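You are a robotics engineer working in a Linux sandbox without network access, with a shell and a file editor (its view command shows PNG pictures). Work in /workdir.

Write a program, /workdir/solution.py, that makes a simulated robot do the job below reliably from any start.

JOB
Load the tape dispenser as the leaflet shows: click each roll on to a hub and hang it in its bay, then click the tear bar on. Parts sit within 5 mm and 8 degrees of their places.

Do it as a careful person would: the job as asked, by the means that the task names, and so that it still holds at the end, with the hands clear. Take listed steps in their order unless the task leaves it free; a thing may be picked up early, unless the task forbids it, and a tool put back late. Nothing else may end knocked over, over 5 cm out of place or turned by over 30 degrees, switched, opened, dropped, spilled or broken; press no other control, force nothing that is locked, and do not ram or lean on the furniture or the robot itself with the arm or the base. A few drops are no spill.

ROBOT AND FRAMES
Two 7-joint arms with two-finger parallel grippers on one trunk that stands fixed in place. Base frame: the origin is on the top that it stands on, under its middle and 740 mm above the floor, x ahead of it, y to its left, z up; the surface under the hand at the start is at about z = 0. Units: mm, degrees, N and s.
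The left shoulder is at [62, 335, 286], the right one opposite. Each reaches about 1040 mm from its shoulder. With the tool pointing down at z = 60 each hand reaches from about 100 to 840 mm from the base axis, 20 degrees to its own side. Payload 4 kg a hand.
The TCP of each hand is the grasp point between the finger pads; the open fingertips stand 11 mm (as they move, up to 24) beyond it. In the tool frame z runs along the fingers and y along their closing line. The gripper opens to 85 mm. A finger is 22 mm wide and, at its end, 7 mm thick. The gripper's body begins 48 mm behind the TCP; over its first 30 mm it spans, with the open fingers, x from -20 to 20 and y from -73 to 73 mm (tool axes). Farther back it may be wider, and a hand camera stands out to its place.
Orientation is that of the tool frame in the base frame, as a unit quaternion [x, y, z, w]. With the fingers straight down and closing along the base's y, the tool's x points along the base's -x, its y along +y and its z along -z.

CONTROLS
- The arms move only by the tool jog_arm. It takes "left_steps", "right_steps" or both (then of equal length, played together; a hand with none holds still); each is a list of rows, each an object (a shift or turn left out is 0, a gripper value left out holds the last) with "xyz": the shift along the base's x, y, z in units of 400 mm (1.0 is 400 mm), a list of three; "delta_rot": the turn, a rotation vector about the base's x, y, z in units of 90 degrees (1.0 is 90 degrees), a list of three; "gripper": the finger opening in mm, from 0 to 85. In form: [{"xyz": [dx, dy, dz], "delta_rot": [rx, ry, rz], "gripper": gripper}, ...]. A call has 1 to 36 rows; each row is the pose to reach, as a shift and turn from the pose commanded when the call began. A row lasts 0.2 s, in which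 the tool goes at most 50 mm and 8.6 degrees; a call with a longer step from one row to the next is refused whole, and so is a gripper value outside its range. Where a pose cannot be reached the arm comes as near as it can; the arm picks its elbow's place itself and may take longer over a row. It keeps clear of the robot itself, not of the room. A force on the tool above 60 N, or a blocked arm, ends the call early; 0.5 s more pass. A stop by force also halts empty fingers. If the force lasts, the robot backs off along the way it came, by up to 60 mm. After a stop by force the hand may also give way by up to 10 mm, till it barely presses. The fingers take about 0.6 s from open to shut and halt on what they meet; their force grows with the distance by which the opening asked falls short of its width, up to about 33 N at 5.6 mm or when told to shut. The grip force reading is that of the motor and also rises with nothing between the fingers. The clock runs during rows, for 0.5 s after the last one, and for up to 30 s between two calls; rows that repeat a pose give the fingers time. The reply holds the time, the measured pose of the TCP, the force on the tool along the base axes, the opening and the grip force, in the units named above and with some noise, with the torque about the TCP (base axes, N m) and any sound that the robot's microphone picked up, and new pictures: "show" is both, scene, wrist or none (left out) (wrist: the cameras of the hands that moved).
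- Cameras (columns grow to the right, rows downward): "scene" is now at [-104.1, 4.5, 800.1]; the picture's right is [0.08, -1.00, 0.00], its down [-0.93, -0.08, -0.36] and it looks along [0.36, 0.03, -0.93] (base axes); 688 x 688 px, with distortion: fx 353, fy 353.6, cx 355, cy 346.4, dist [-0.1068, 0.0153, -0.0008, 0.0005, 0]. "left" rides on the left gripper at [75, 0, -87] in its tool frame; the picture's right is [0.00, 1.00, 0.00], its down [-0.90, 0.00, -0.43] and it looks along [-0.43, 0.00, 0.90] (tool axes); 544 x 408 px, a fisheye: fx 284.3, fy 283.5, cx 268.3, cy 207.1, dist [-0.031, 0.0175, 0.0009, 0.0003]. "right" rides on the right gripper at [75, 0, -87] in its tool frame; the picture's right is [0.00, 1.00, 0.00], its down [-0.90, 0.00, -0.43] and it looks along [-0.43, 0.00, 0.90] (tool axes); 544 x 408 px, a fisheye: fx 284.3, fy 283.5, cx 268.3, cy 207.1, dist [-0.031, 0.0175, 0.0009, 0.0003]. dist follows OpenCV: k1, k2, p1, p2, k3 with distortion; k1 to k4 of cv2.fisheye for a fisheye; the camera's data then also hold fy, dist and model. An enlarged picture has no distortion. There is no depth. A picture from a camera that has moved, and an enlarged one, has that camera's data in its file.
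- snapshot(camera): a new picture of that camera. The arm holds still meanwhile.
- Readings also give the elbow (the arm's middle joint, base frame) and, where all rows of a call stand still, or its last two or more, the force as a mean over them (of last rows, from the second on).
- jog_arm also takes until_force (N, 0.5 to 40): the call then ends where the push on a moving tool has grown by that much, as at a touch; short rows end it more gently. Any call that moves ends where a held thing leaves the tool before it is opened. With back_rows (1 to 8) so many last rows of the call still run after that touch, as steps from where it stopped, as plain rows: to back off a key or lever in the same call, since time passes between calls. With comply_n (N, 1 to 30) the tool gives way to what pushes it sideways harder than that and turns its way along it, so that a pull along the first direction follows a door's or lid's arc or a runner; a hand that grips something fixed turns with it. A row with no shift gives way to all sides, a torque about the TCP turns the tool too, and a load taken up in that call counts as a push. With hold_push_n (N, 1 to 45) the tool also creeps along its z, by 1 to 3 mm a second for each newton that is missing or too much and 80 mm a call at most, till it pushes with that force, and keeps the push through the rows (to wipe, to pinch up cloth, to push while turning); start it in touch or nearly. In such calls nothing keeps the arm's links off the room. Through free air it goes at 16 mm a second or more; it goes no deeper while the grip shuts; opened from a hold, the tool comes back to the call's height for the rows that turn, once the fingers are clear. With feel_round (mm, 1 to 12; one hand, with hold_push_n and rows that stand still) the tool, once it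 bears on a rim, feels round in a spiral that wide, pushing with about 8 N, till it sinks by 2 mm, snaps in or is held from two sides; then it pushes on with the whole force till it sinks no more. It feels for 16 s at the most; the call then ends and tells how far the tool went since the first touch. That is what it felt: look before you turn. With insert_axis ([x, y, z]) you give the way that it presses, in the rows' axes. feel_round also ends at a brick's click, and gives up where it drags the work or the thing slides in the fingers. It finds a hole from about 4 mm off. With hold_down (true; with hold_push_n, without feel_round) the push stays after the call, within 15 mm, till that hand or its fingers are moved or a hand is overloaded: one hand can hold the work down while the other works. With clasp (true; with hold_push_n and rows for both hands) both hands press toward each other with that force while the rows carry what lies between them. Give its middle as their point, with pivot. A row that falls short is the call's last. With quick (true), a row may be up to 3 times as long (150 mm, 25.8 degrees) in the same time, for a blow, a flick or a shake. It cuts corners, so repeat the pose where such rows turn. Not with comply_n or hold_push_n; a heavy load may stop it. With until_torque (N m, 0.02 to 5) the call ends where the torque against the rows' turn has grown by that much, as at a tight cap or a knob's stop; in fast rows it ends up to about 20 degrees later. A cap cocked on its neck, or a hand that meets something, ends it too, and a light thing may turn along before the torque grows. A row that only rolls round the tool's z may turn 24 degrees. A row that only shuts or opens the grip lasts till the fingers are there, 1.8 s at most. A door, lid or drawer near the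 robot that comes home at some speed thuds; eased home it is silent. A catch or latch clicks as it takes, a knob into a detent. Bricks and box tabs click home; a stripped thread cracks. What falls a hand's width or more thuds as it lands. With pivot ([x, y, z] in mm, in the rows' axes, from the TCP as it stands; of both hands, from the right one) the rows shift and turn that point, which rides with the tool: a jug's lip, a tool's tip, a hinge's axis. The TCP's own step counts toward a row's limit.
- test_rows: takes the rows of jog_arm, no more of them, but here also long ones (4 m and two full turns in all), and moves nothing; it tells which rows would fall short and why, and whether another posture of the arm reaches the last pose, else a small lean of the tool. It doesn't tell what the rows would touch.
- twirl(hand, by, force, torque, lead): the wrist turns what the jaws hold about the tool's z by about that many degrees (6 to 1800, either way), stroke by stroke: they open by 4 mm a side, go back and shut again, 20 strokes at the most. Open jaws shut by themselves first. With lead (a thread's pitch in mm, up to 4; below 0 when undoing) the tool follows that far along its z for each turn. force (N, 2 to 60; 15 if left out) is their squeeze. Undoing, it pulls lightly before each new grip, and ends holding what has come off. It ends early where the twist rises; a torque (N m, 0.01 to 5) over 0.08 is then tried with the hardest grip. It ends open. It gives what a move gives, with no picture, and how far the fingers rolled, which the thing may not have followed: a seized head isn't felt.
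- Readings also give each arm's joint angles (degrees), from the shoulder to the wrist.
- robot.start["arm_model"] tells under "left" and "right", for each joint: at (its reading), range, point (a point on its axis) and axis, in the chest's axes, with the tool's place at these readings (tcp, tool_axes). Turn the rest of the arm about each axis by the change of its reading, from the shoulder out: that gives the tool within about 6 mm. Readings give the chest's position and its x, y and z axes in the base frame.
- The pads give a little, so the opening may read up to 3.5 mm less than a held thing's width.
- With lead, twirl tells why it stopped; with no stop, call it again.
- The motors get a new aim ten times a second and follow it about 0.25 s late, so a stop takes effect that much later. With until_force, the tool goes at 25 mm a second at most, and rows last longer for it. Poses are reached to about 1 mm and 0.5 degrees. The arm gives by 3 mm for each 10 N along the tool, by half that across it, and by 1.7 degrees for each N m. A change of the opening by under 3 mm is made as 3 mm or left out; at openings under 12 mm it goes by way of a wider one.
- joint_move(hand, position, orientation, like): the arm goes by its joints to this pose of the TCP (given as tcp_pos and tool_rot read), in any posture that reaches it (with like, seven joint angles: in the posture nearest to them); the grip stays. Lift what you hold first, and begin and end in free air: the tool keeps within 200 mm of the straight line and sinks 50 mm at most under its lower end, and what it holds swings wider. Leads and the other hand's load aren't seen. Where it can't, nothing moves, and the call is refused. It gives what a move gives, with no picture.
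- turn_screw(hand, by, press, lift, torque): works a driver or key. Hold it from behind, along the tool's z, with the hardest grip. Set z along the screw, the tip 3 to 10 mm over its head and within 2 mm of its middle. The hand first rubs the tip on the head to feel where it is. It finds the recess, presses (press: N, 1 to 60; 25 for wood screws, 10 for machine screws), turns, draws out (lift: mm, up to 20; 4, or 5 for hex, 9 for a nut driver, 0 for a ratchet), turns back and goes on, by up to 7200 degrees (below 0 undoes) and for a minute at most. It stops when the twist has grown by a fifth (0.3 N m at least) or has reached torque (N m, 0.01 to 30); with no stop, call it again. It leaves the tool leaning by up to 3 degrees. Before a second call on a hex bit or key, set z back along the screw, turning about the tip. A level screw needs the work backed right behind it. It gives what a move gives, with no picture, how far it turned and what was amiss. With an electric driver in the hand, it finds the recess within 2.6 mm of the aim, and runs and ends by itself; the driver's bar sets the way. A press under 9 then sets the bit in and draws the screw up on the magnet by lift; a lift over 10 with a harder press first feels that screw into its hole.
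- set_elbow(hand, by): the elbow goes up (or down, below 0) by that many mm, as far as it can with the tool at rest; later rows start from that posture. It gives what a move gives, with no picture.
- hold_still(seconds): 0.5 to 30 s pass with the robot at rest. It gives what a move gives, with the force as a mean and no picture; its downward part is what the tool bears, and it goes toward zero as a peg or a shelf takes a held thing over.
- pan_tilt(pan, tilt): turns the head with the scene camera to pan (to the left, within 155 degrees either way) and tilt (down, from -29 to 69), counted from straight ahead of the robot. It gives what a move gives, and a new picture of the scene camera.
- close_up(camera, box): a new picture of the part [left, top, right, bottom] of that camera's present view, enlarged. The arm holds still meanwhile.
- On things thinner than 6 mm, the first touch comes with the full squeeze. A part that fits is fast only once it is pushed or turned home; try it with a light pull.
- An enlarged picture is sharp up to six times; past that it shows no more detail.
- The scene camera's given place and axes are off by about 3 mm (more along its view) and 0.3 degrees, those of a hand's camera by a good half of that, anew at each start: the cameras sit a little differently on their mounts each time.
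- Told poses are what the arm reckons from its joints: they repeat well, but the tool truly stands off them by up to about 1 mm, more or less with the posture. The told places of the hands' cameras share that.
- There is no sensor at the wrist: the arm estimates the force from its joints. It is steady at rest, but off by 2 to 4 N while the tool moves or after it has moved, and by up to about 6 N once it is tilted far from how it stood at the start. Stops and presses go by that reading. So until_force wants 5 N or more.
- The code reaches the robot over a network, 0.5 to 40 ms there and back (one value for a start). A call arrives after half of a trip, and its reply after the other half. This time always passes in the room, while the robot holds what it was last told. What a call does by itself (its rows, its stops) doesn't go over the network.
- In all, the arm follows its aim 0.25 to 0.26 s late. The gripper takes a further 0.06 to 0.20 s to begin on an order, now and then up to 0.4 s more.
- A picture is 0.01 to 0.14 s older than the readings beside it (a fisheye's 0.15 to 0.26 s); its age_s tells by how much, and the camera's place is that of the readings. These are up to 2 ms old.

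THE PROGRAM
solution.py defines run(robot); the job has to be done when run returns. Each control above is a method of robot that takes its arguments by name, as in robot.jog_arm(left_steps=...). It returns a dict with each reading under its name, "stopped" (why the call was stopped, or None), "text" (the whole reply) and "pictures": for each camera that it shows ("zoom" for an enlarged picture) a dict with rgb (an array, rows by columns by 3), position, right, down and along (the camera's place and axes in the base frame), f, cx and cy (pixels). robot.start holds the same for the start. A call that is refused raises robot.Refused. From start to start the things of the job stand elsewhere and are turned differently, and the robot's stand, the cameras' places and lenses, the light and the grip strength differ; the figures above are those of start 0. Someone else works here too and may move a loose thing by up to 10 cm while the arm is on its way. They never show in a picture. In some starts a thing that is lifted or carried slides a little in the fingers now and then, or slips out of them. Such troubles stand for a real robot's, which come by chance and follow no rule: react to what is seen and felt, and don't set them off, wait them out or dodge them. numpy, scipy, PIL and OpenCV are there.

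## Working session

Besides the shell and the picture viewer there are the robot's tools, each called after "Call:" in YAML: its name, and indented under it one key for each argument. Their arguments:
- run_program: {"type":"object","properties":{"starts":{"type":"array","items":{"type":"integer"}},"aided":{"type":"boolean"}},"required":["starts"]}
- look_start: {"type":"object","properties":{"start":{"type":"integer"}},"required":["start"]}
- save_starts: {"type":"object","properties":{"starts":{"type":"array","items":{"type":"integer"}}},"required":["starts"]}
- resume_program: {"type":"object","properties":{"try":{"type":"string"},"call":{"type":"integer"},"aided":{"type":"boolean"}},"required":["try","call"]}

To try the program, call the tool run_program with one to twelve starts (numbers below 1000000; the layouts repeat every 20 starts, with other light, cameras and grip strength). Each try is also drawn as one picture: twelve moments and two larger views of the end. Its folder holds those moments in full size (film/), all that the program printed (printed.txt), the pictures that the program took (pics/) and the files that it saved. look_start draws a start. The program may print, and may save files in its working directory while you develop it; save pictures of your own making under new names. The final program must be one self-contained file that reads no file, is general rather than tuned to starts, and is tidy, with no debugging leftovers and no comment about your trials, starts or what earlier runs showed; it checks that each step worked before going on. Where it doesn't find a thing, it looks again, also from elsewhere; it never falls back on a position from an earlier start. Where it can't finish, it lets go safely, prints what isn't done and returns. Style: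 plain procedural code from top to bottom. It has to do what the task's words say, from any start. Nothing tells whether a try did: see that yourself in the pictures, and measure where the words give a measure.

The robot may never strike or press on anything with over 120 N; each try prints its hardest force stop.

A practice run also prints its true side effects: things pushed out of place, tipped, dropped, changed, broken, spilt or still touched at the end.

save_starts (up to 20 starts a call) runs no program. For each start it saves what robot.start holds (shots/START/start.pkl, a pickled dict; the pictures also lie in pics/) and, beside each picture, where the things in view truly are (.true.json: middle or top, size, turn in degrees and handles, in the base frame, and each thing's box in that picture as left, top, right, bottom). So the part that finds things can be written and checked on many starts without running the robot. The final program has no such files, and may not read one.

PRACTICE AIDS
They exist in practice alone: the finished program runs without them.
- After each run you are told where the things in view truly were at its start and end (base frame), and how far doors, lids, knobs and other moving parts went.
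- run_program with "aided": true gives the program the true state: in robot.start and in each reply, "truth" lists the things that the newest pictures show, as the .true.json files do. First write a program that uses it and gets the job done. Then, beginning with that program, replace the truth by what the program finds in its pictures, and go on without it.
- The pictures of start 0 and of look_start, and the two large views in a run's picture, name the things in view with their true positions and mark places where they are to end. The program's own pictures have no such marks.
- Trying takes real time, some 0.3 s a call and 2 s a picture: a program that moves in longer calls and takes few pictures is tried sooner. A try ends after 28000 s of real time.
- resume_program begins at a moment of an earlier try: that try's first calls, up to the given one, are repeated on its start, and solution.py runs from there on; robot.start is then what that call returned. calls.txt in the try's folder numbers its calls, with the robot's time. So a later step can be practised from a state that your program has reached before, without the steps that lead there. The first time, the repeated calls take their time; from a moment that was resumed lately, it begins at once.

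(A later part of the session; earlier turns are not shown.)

View /workdir/v/m.png

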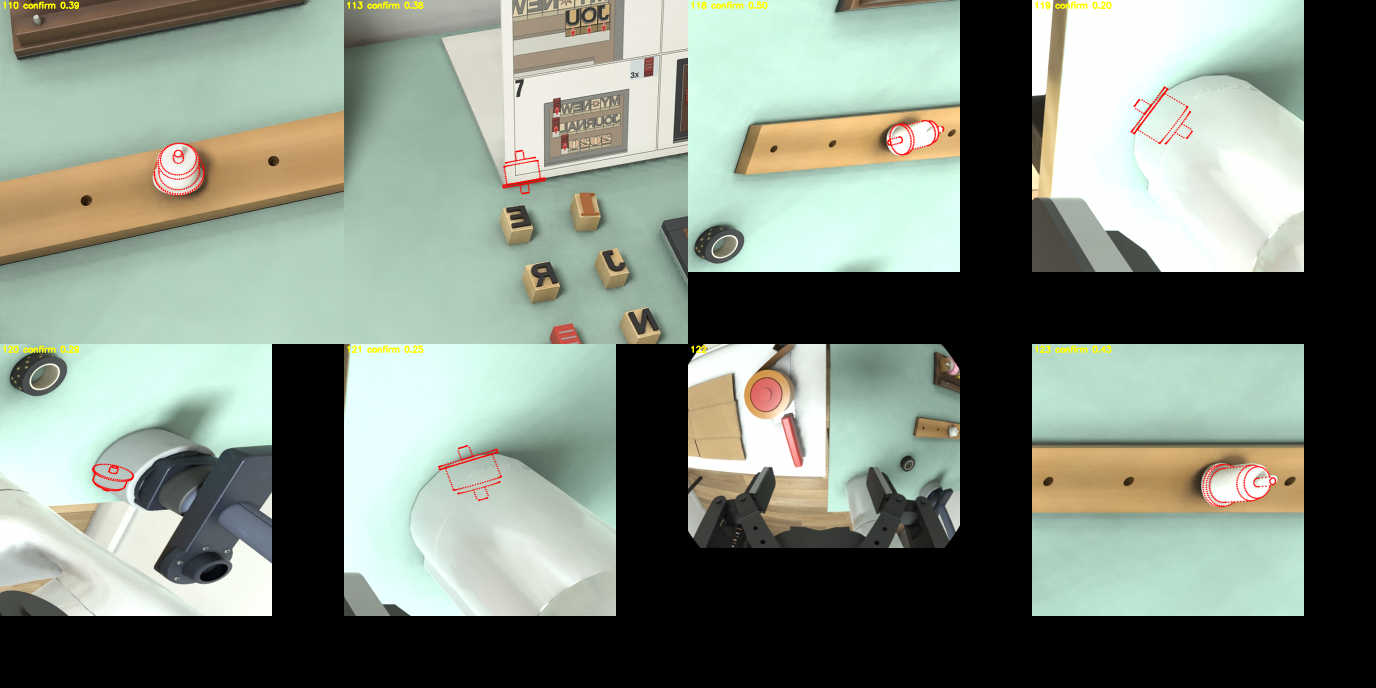

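```bash
cd /workdir && ls && wc -l src/*.py && cat build.py && cat src/a_head.py src/b_vision.py
```

```text
build.py
dev.py
ds.py
dv.py
dv2.py
dv3.py
final_v1.py
gfit.py
gfit2.py
lib0.py
lib1.py
mont.py
old_vision.py
pics
runs
shots
sm.py
solution.py
src
src_v1
start0
t1.py
t2.py
t3.py
t4.py
t5.py
t6.py
t7.py
t8.py
tl.py
v
x1.py
x2.py
  235 src/a_head.py
  148 src/b_vision.py
  363 src/c_robot.py
  291 src/d_survey.py
  423 src/e_steps.py
   27 src/z_debug.py
 1487 total
import sys,glob,re
mode=sys.argv[1];out=sys.argv[2] if len(sys.argv)>2 else 'solution.py'
extra=sys.argv[3:]
parts=sorted(glob.glob('/workdir/src/[a-y]_*.py'))
s=''.join(open(p).read() for p in parts)
if mode=='final':
    s=''.join(l for l in s.splitlines(True) if not l.rstrip().endswith('#D'))
    s=s.replace(' as refusal:',':')
    s=s.rstrip('\n')+'\n'
else:
    s+='\n'+open('/workdir/src/z_debug.py').read()+''.join('\n'+open(e).read() for e in extra)
open(out,'w').write(s)
"""Loads the tape dispenser as its leaflet shows.

For each roll in turn: a hub is stood in the hub holder, the roll is clicked on to it, and the two
are taken with a slanted hand and hung in their bay. Then the tear bar is clicked on to its pins.

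Lengths are in mm and angles in degrees. A pose is a pair (place, turn) in the base frame.
"""
import cv2
import numpy as np
from scipy.spatial import ConvexHull
from scipy.spatial.transform import Rotation as Rot

# The leaflet's order, from left to right as seen from the tear bar's side, and each roll's radius.
ROLLS = {"pink": 24.5, "yellow": 23.5, "green": 25.0, "blue": 24.0, "black": 24.5}

# Hubs and rolls have their origin in their middle and z along the axle, the flange toward -z.
HUB_PROFILE = [(2.7, -18.5), (3.5, -17.7), (3.5, -10.5), (18, -10.5), (18, -8.5), (14.6, -8.5),
               (14.6, 7.5), (12.8, 10.5), (3.5, 10.5), (3.5, 17.7), (2.7, 18.5)]
HUB_HALF, ROLL_HALF, BORE, CORE = 10.5, 9.5, 15.0, 16.2
ROLL_SEAT = 1.0  # how far a clicked roll's middle lies along the axle from its hub's

# The holder and the dispenser have their origin on the table under their middle and x along them.
# The dispenser's x runs from the first bay to the last, and the rail for the bar lies toward -y.
HOLDER_TOP, HOLES = 16.0, (-136, -68, 0, 68, 136)
BAYS, SLOT_Y, AXLE_Z, CHEEK_TOP = (-84, -42, 0, 42, 84), 14.6, 44.8, 54.0
PIN_X, PIN_Y, PIN_TOP, RAIL_TOP = 90.0, -39.3, 43.0, 34.0
BAR_HALF = np.array([107.8, 6.92, 5.7])

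HANDS = ("left", "right")
CAMERA_PLACE = np.array([75.0, 0.0, -87.0])
CAMERA_TURN = Rot.from_euler("YZ", [-25.5, 90], degrees=True)
REST_ANGLES = {"left": [-55, 5, 0, 90, 0, 85, 60], "right": [-10, 5, 0, 90, 0, 85, 60]}

UP = np.array([0.0, 0.0, 1.0])
ACROSS = np.array([0.0, 1.0, 0.0])
LEVEL = Rot.identity()
DOWN = Rot.from_quat([0, 1, 0, 0])
YAWS = range(0, 360, 15)

state = {}


# ---------------------------------------------------------------- geometry

def unit(vector):
    return np.asarray(vector, float) / np.linalg.norm(vector)


def about(axis, angle):
    return Rot.from_rotvec(unit(axis) * angle, degrees=True)


def swing(old, new):
    """The shortest turn that takes one direction to another."""
    axis = np.cross(old, new)
    if np.linalg.norm(axis) < 1e-9:
        axis = np.cross(old, [0.6, 0.8, 0.1])
    return about(axis, angle_between(old, new))


def angle_between(a, b):
    return float(np.degrees(np.arccos(np.clip(unit(a) @ unit(b), -1, 1))))


def carry(pose, points):
    """Points of a thing's own frame in the frame that its pose is given in."""
    return pose[0] + pose[1].apply(points)


def chain(first, second):
    return carry(first, second[0]), first[1] * second[1]


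def inverse(pose):
    return -pose[1].inv().apply(pose[0]), pose[1].inv()


def raised(pose, height):
    return pose[0] + UP * height, pose[1]


def axle(pose):
    return pose[1].apply(UP)


def solid(corners):
    """A convex solid: its corners and the planes of its faces."""
    corners = np.array(corners, float)
    return corners, np.unique(ConvexHull(corners).equations.round(6), axis=0)


def block(xs, ys, zs):
    return solid([[x, y, z] for x in xs for y in ys for z in zs])


def drum(*rims):
    """A convex solid of revolution through the rims (radius, z)."""
    return solid(np.vstack([ring(radius, z, 24)[:, :3] for radius, z in rims]))


def ring(radius, z, count, sign=0, centre=(0, 0)):
    """Edge points of a level circle: place, direction and sign (1 where it is brighter outside)."""
    t = np.arange(count) * 2 * np.pi / count
    c, s = np.cos(t), np.sin(t)
    return np.c_[centre[0] + radius * c, centre[1] + radius * s, z + 0 * t, -s, c, 0 * t, sign + 0 * t]


def line(start, end, count, sign=0):
    """Edge points of a straight edge; the sign is 1 where it is brighter to the right of it."""
    start, end = np.array(start, float), np.array(end, float)
    t = (np.arange(count)[:, None] + 0.5) / count
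    return np.c_[start + t * (end - start), np.tile(unit(end - start), (count, 1)), np.full(count, sign)]


def frame(xs, ys, z, counts, sign=0):
    """Edge points of a level rectangle; the sign is 1 where it is brighter outside."""
    corners = [[xs[0], ys[0], z], [xs[1], ys[0], z], [xs[1], ys[1], z], [xs[0], ys[1], z]]
    return np.vstack([line(corners[i], corners[(i + 1) % 4], counts[i % 2], sign) for i in range(4)])


def hidden(points, eye, solids):
    """Which points a solid hides from the eye."""
    covered = np.zeros(len(points), bool)
    for _, faces in solids:
        start = points @ faces[:, :3].T + faces[:, 3] + 0.15
        slope = (eye - points) @ faces[:, :3].T
        crossing = -start / np.where(abs(slope) < 1e-9, 1e-9, slope)
        enter = np.where(slope < 0, crossing, 0).max(1)
        leave = np.where(slope >= 0, crossing, 1).min(1)
        covered |= np.maximum(enter, 0) < np.minimum(leave, 1)
    return covered


# ---------------------------------------------------------------- shapes of the things

def hub_shape(shift=0.0):
    profile = [(radius, z + shift) for radius, z in HUB_PROFILE]
    solids = [drum(*profile[:3]), drum(*profile[3:5]), drum(*profile[5:8]), drum(*profile[8:])]
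    rims = [ring(radius, z, 60 if radius > 10 else 18) for radius, z in profile[:1] + profile[2:-2] + profile[-1:]]
    walls = [(*low, high[1]) for low, high in zip(profile, profile[1:]) if low[0] == high[0]]
    return dict(edges=np.vstack(rims), walls=walls, solids=solids)


def roll_shape(radius):
    rims = []
    for side in (-1, 1):
        z = side * ROLL_HALF
        rims += [ring(radius - 0.08, z, 80), ring(CORE, z, 40, -side), ring(BORE, z, 40, side)]
    return dict(edges=np.vstack(rims), walls=[(radius, -ROLL_HALF, ROLL_HALF)],
                solids=[drum((radius, -ROLL_HALF), (radius, ROLL_HALF))])


def loaded_shape(radius):
    hub, roll = hub_shape(-ROLL_SEAT), roll_shape(radius)
    edges = np.vstack([hub["edges"], roll["edges"]])
    return dict(edges=edges, walls=hub["walls"] + roll["walls"], solids=hub["solids"] + roll["solids"])


def bar_shape():
    x, y, z = BAR_HALF
    edges = [frame((-x, x), (-y, y), side * z, (60, 8)) for side in (-1, 1)]
    edges += [ring(3.57, side * z, 24, side, (end, 0)) for side in (-1, 1) for end in (-PIN_X, PIN_X)]
    return dict(edges=np.vstack(edges), walls=[], solids=[block((-x, x), (-y, y), (-z, z))])


def holder_shape():
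    edges = [ring(4.0, HOLDER_TOP, 28, 1, (x, 0)) for x in HOLES]
    edges.append(frame((-160, 160), (-28, 28), HOLDER_TOP - 0.3, (50, 10)))
    return dict(edges=np.vstack(edges), walls=[], solids=[block((-160, 160), (-28, 28), (0, HOLDER_TOP - 0.3))])


def dispenser_shape():
    solids = [block((-114, 114), (-50.6, 50.6), (0, 14.5)), block((-108, 108), (-46, -32.8), (14.5, RAIL_TOP))]
    edges = [frame((-114, 114), (-50.6, 50.6), 14.5, (45, 20)), frame((-108, 108), (-46, -32.8), RAIL_TOP, (40, 5))]
    edges += [ring(1.8, PIN_TOP, 12, 0, (x, PIN_Y)) for x in (-PIN_X, PIN_X)]
    for bay in BAYS:
        for xs in ((bay - 17, bay - 12), (bay + 12, bay + 17)):
            solids.append(solid([[x, SLOT_Y + side * y, z] for x in xs for side in (-1, 1)
                                 for y, z in ((13, CHEEK_TOP), (24, 16))]))
            for side in (-1, 1):
                edges.append(frame(xs, sorted(SLOT_Y + side * np.array([7.3, 13])), CHEEK_TOP, (3, 3)))
                edges += [line([x, SLOT_Y + side * 13, CHEEK_TOP], [x, SLOT_Y + side * 21.5, 29], 4) for x in xs]
    return dict(edges=np.vstack(edges), walls=[], solids=solids)


def pads_shape():
    """The edges of the fully open finger pads that a hand's own camera sees, in the tool frame."""
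    edges = []
    for s in (-1, 1):
        inner, outer, face = s * 44.37, s * 49.46, s * 42.6
        edges += [line([10.55, inner, -25.9], [10.55, inner, 4.2], 20, s),
                  line([10.55, outer, -25.9], [10.55, outer, -2.8], 20, -s),
                  line([10.55, inner, -25.9], [10.55, outer, -25.9], 10, -s),
                  line([9.95, inner, 9.18], [9.95, outer, 9.18], 8),
                  line([-11, face, -18], [-11, face, 6], 14, -s),
                  line([-7, face, 11.3], [7, face, 11.3], 10, -s)]
    return dict(edges=np.vstack(edges), walls=[], solids=[])


def fingertip(opening):
    """How far the fingertips stand beyond the TCP."""
    return float(np.sqrt(57.5 ** 2 - (opening / 2 - 5.7) ** 2) - 33.0)


def gripper_boxes(opening):
    """The fingers (the first four) and the rest of a hand, as ranges along the tool's axes."""
    half, tip = opening / 2, fingertip(opening)
    finger = [((-11, 11), (half, half + 7.5), (tip - 37.5, tip)), ((-8, 8), (half + 7, half + 13.5), (tip - 40, tip - 6))]
    links = [((-14, 14), (half + 1, half + 21), (tip - 56, tip - 36)),
             ((-20, 20), (8, half + 12), (tip - 90, tip - 52)),
             ((-14, 14), (half + 15, half + 31), (tip - 75, tip - 49)),
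             ((-14, 14), (30, 71), (-98, -58))]
    sides = [(xs, (s * ys[0], s * ys[1]), zs) for xs, ys, zs in finger + links for s in (-1, 1)]
    return sides + [((-20, 20), (-35, 35), (-92, -48)), ((-38, 38), (-38, 38), (-165, -90)),
                    ((-58, -35), (-22, 22), (-128, -86)), ((68, 100), (-14, 14), (-116, -80)),
                    ((35, 80), (-48, 48), (-165, -125))]


SHAPES = {"hub": hub_shape(), "bar": bar_shape(), "holder": holder_shape(), "dispenser": dispenser_shape(),
          "pads": pads_shape(),
          **{colour: roll_shape(radius) for colour, radius in ROLLS.items()},
          **{colour + " loaded": loaded_shape(radius) for colour, radius in ROLLS.items()}}

# The poses in the dispenser that the parts are to end in.
SEATS = {"bar": [(np.array([0, PIN_Y, RAIL_TOP + BAR_HALF[2]]), about(UP, yaw)) for yaw in (0, 180)],
         **{colour + " loaded": [(np.array([bay + ROLL_SEAT, SLOT_Y, AXLE_Z]), about(ACROSS, 90))]
            for colour, bay in zip(ROLLS, BAYS)}}
SEATED_SOLIDS = {kind: [solid(carry(seats[0], corners)) for corners, _ in SHAPES[kind]["solids"]]
                 for kind, seats in SEATS.items()}


def corners_of(kind):
    return np.vstack([corners for corners, _ in SHAPES[kind]["solids"]])


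# ---------------------------------------------------------------- fitting shapes to pictures

def project(cam, points):
    """Pixels of base-frame points."""
    d = np.asarray(points, float) - cam["position"]
    depth = np.maximum(d @ cam["along"], 1e-3)
    x, y = d @ cam["right"] / depth, d @ cam["down"] / depth
    if cam.get("model") == "fisheye":
        k, r = cam["dist"], np.maximum(np.hypot(x, y), 1e-9)
        t = np.arctan(r)
        scale = t * (1 + k[0] * t ** 2 + k[1] * t ** 4 + k[2] * t ** 6 + k[3] * t ** 8) / r
        x, y = x * scale, y * scale
    elif cam.get("model") == "radial":
        k, r2 = cam["dist"], x * x + y * y
        scale = np.where(r2 < 3.0, 1 + k[0] * r2 + k[1] * r2 ** 2 + k[4] * r2 ** 3, 10.0)
        x, y = (x * scale + 2 * k[2] * x * y + k[3] * (r2 + 2 * x * x),
                y * scale + k[2] * (r2 + 2 * y * y) + 2 * k[3] * x * y)
    return np.stack([cam["cx"] + cam["f"] * x, cam["cy"] + cam.get("fy", cam["f"]) * y], -1)


def in_picture(cam, pixels):
    return ((pixels > 3) & (pixels < np.array(cam["rgb"].shape[1::-1]) - 4)).all(-1)


def sample(image, pixels):
    """The image's values at a two-dimensional array of pixel places."""
    places = np.clip(pixels, -9, 9999).astype(np.float32)
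    return cv2.remap(image, places, None, cv2.INTER_LINEAR, borderMode=cv2.BORDER_REPLICATE)


def smooth(cam):
    if "smooth" not in cam:
        cam["smooth"] = cv2.GaussianBlur(cam["rgb"].astype(np.float32), (0, 0), 0.9)
    return cam["smooth"]


def blocked(cam, points, others):
    """Which points are hidden from a camera by other things, given as pairs (solids, pose)."""
    covered = np.zeros(len(points), bool)
    for solids, pose in others:
        back = inverse(pose)
        covered |= hidden(carry(back, points), carry(back, cam["position"]), solids)
    return covered


def cargo():
    """The solids of the parts that were placed in the dispenser, in its frame."""
    return [part for kind in state["placed"] for part in SEATED_SOLIDS[kind]]


def visible_edges(cam, kind, pose, others=()):
    """A thing's visible edge points, with their pixels, their normals in the picture and their signs."""
    shape, eye = SHAPES[kind], carry(inverse(pose), cam["position"])
    edges = [shape["edges"]]
    for radius, low, high in shape["walls"]:
        if np.hypot(*eye[:2]) > radius + 5:
            for side in (-1, 1):
                a = np.arctan2(eye[1], eye[0]) + side * np.arccos(radius / np.hypot(*eye[:2]))
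                x, y = radius * np.cos(a), radius * np.sin(a)
                edges.append(line([x, y, low], [x, y, high], int(1 + (high - low) * np.hypot(*unit(eye)[:2]) / 1.6)))
    edges = np.vstack(edges)
    edges = edges[~hidden(edges[:, :3], eye, shape["solids"] + (cargo() if kind == "dispenser" else []))]
    points = carry(pose, edges[:, :3])
    pixels = project(cam, points)
    ways = project(cam, points + 0.2 * pose[1].apply(edges[:, 3:6])) - pixels
    normals = ways[:, ::-1] * [-1, 1] / np.maximum(np.linalg.norm(ways, axis=1), 1e-9)[:, None]
    seen = in_picture(cam, pixels) & ~blocked(cam, points, list(others) + cam.get("own", []))
    return points[seen], pixels[seen], normals[seen], edges[seen, 6]


def edge_strength(change, signs):
    """How much a change of colour counts as an edge of the expected sign."""
    size = np.linalg.norm(change, axis=-1)
    return np.where(signs * change.sum(-1) < -0.5 * size, 0.1 * size, size)


def best_shift(cam, kind, pose, reach, others=(), across=UP):
    """The pose, shifted by up to reach square to a direction, that lies best on the picture's edges,
    and how strong these edges are."""
    points, pixels, normals, signs = visible_edges(cam, kind, pose, others)
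    if len(points) < 12:
        return pose, 0.0
    axes = swing(UP, across).as_matrix().T[:2]
    motion = np.stack([project(cam, points + axis) - pixels for axis in axes])
    scale = np.linalg.norm(motion, axis=2).mean()
    step = max(1.0, reach * scale / 16)
    count = int(reach * scale / step + 1)
    grid = np.arange(-count, count + 1) * step / scale
    shifts = np.stack(np.meshgrid(grid, grid), -1).reshape(-1, 2)
    at = pixels + np.tensordot(shifts, motion, 1)
    image = cv2.GaussianBlur(smooth(cam), (0, 0), 0.6 * step)
    change = sample(image, at + step * normals) - sample(image, at - step * normals)
    scores = np.sqrt(np.minimum(edge_strength(change, signs), 70)).mean(1)
    return (pose[0] + shifts[scores.argmax()] @ axes, pose[1]), scores.max()


def edge_gaps(cam, edges, reach):
    """For each visible edge point: the gap to the picture's edge, how it changes as the point shifts,
    how clear that edge is, and the gap that still counts as a match."""
    points, pixels, normals, signs = edges
    motion = np.stack([((project(cam, points + 0.1 * axis) - pixels) * normals).sum(1) * 10 for axis in np.eye(3)], 1)
    scale = np.median(np.linalg.norm(motion, axis=1))
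    span = int(max(3, reach * scale + 1))
    steps = np.arange(-span - 1, span + 2)
    colours = sample(smooth(cam), pixels[:, None] + steps[:, None] * normals[:, None])
    strength = edge_strength(colours[:, 2:] - colours[:, :-2], signs[:, None])
    mid, before, after = strength[:, 1:-1], strength[:, :-2], strength[:, 2:]
    peaks = np.where((mid >= before) & (mid > after), mid, 0)
    k = (np.sqrt(peaks) * np.exp(-0.7 * (steps[2:-2] / span) ** 2)).argmax(1)
    i = np.arange(len(k))
    bend = np.maximum(2 * mid[i, k] - before[i, k] - after[i, k], 1e-6)
    gaps = steps[2:-2][k] + np.clip(0.5 * (after[i, k] - before[i, k]) / bend, -0.5, 0.5)
    return gaps / scale, motion / scale, np.clip((peaks[i, k] - 4) / 10, 0, 1), max(0.3, 0.8 / scale)


def matched_share(cam, kind, pose, others):
    """The share of a thing's visible edges that the picture shows; its outline counts most."""
    edges = points, _, normals, _ = visible_edges(cam, kind, pose, others)
    if len(points) < 12:
        return 0.0
    gaps, _, clear, limit = edge_gaps(cam, edges, 0.5)
    behind, aside = 2 * points - cam["position"], 2 * normals @ np.array([cam["right"], cam["down"]])
    itself = [(SHAPES[kind]["solids"], pose)]
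    inner = blocked(cam, behind + aside, itself) & blocked(cam, behind - aside, itself)
    return float(np.average((abs(gaps) < limit) & (clear > 0.25), weights=np.where(inner, 0.35, 1)))


def fit_pose(cam, kind, pose, slack, others=(), axes=LEVEL, reaches=(2.5, 1.8, 1.2, 0.8, 0.5)):
    """Moves a pose till the thing's edges lie on those of the picture. Gives it and its matched share.

    slack tells how far the pose may well be off: three shifts and three turns along the given axes."""
    spread = np.kron(np.eye(2), axes.as_matrix()) * np.r_[slack[:3], np.radians(slack[3:])]
    moved = np.zeros(6)
    for reach in reaches:
        edges = visible_edges(cam, kind, pose, others)
        if len(edges[0]) < 12:
            break
        gaps, motion, clear, limit = edge_gaps(cam, edges, reach)
        slopes, step = np.c_[motion, np.cross(edges[0] - pose[0], motion)] @ spread, np.zeros(6)
        for width in (2, 1, 1, 0.5, 0.5, 0.25, 0.25):
            weights = 2 * clear / (1 + ((gaps - slopes @ step) / max(width * reach, 0.6 * limit)) ** 2) ** 2
            step = np.linalg.solve(slopes.T @ (slopes * weights[:, None]) + np.eye(6), slopes.T @ (weights * gaps) - moved)
        moved += step
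        change = spread @ step
        pose = pose[0] + change[:3], Rot.from_rotvec(change[3:]) * pose[1]
    return pose, matched_share(cam, kind, pose, others)
```

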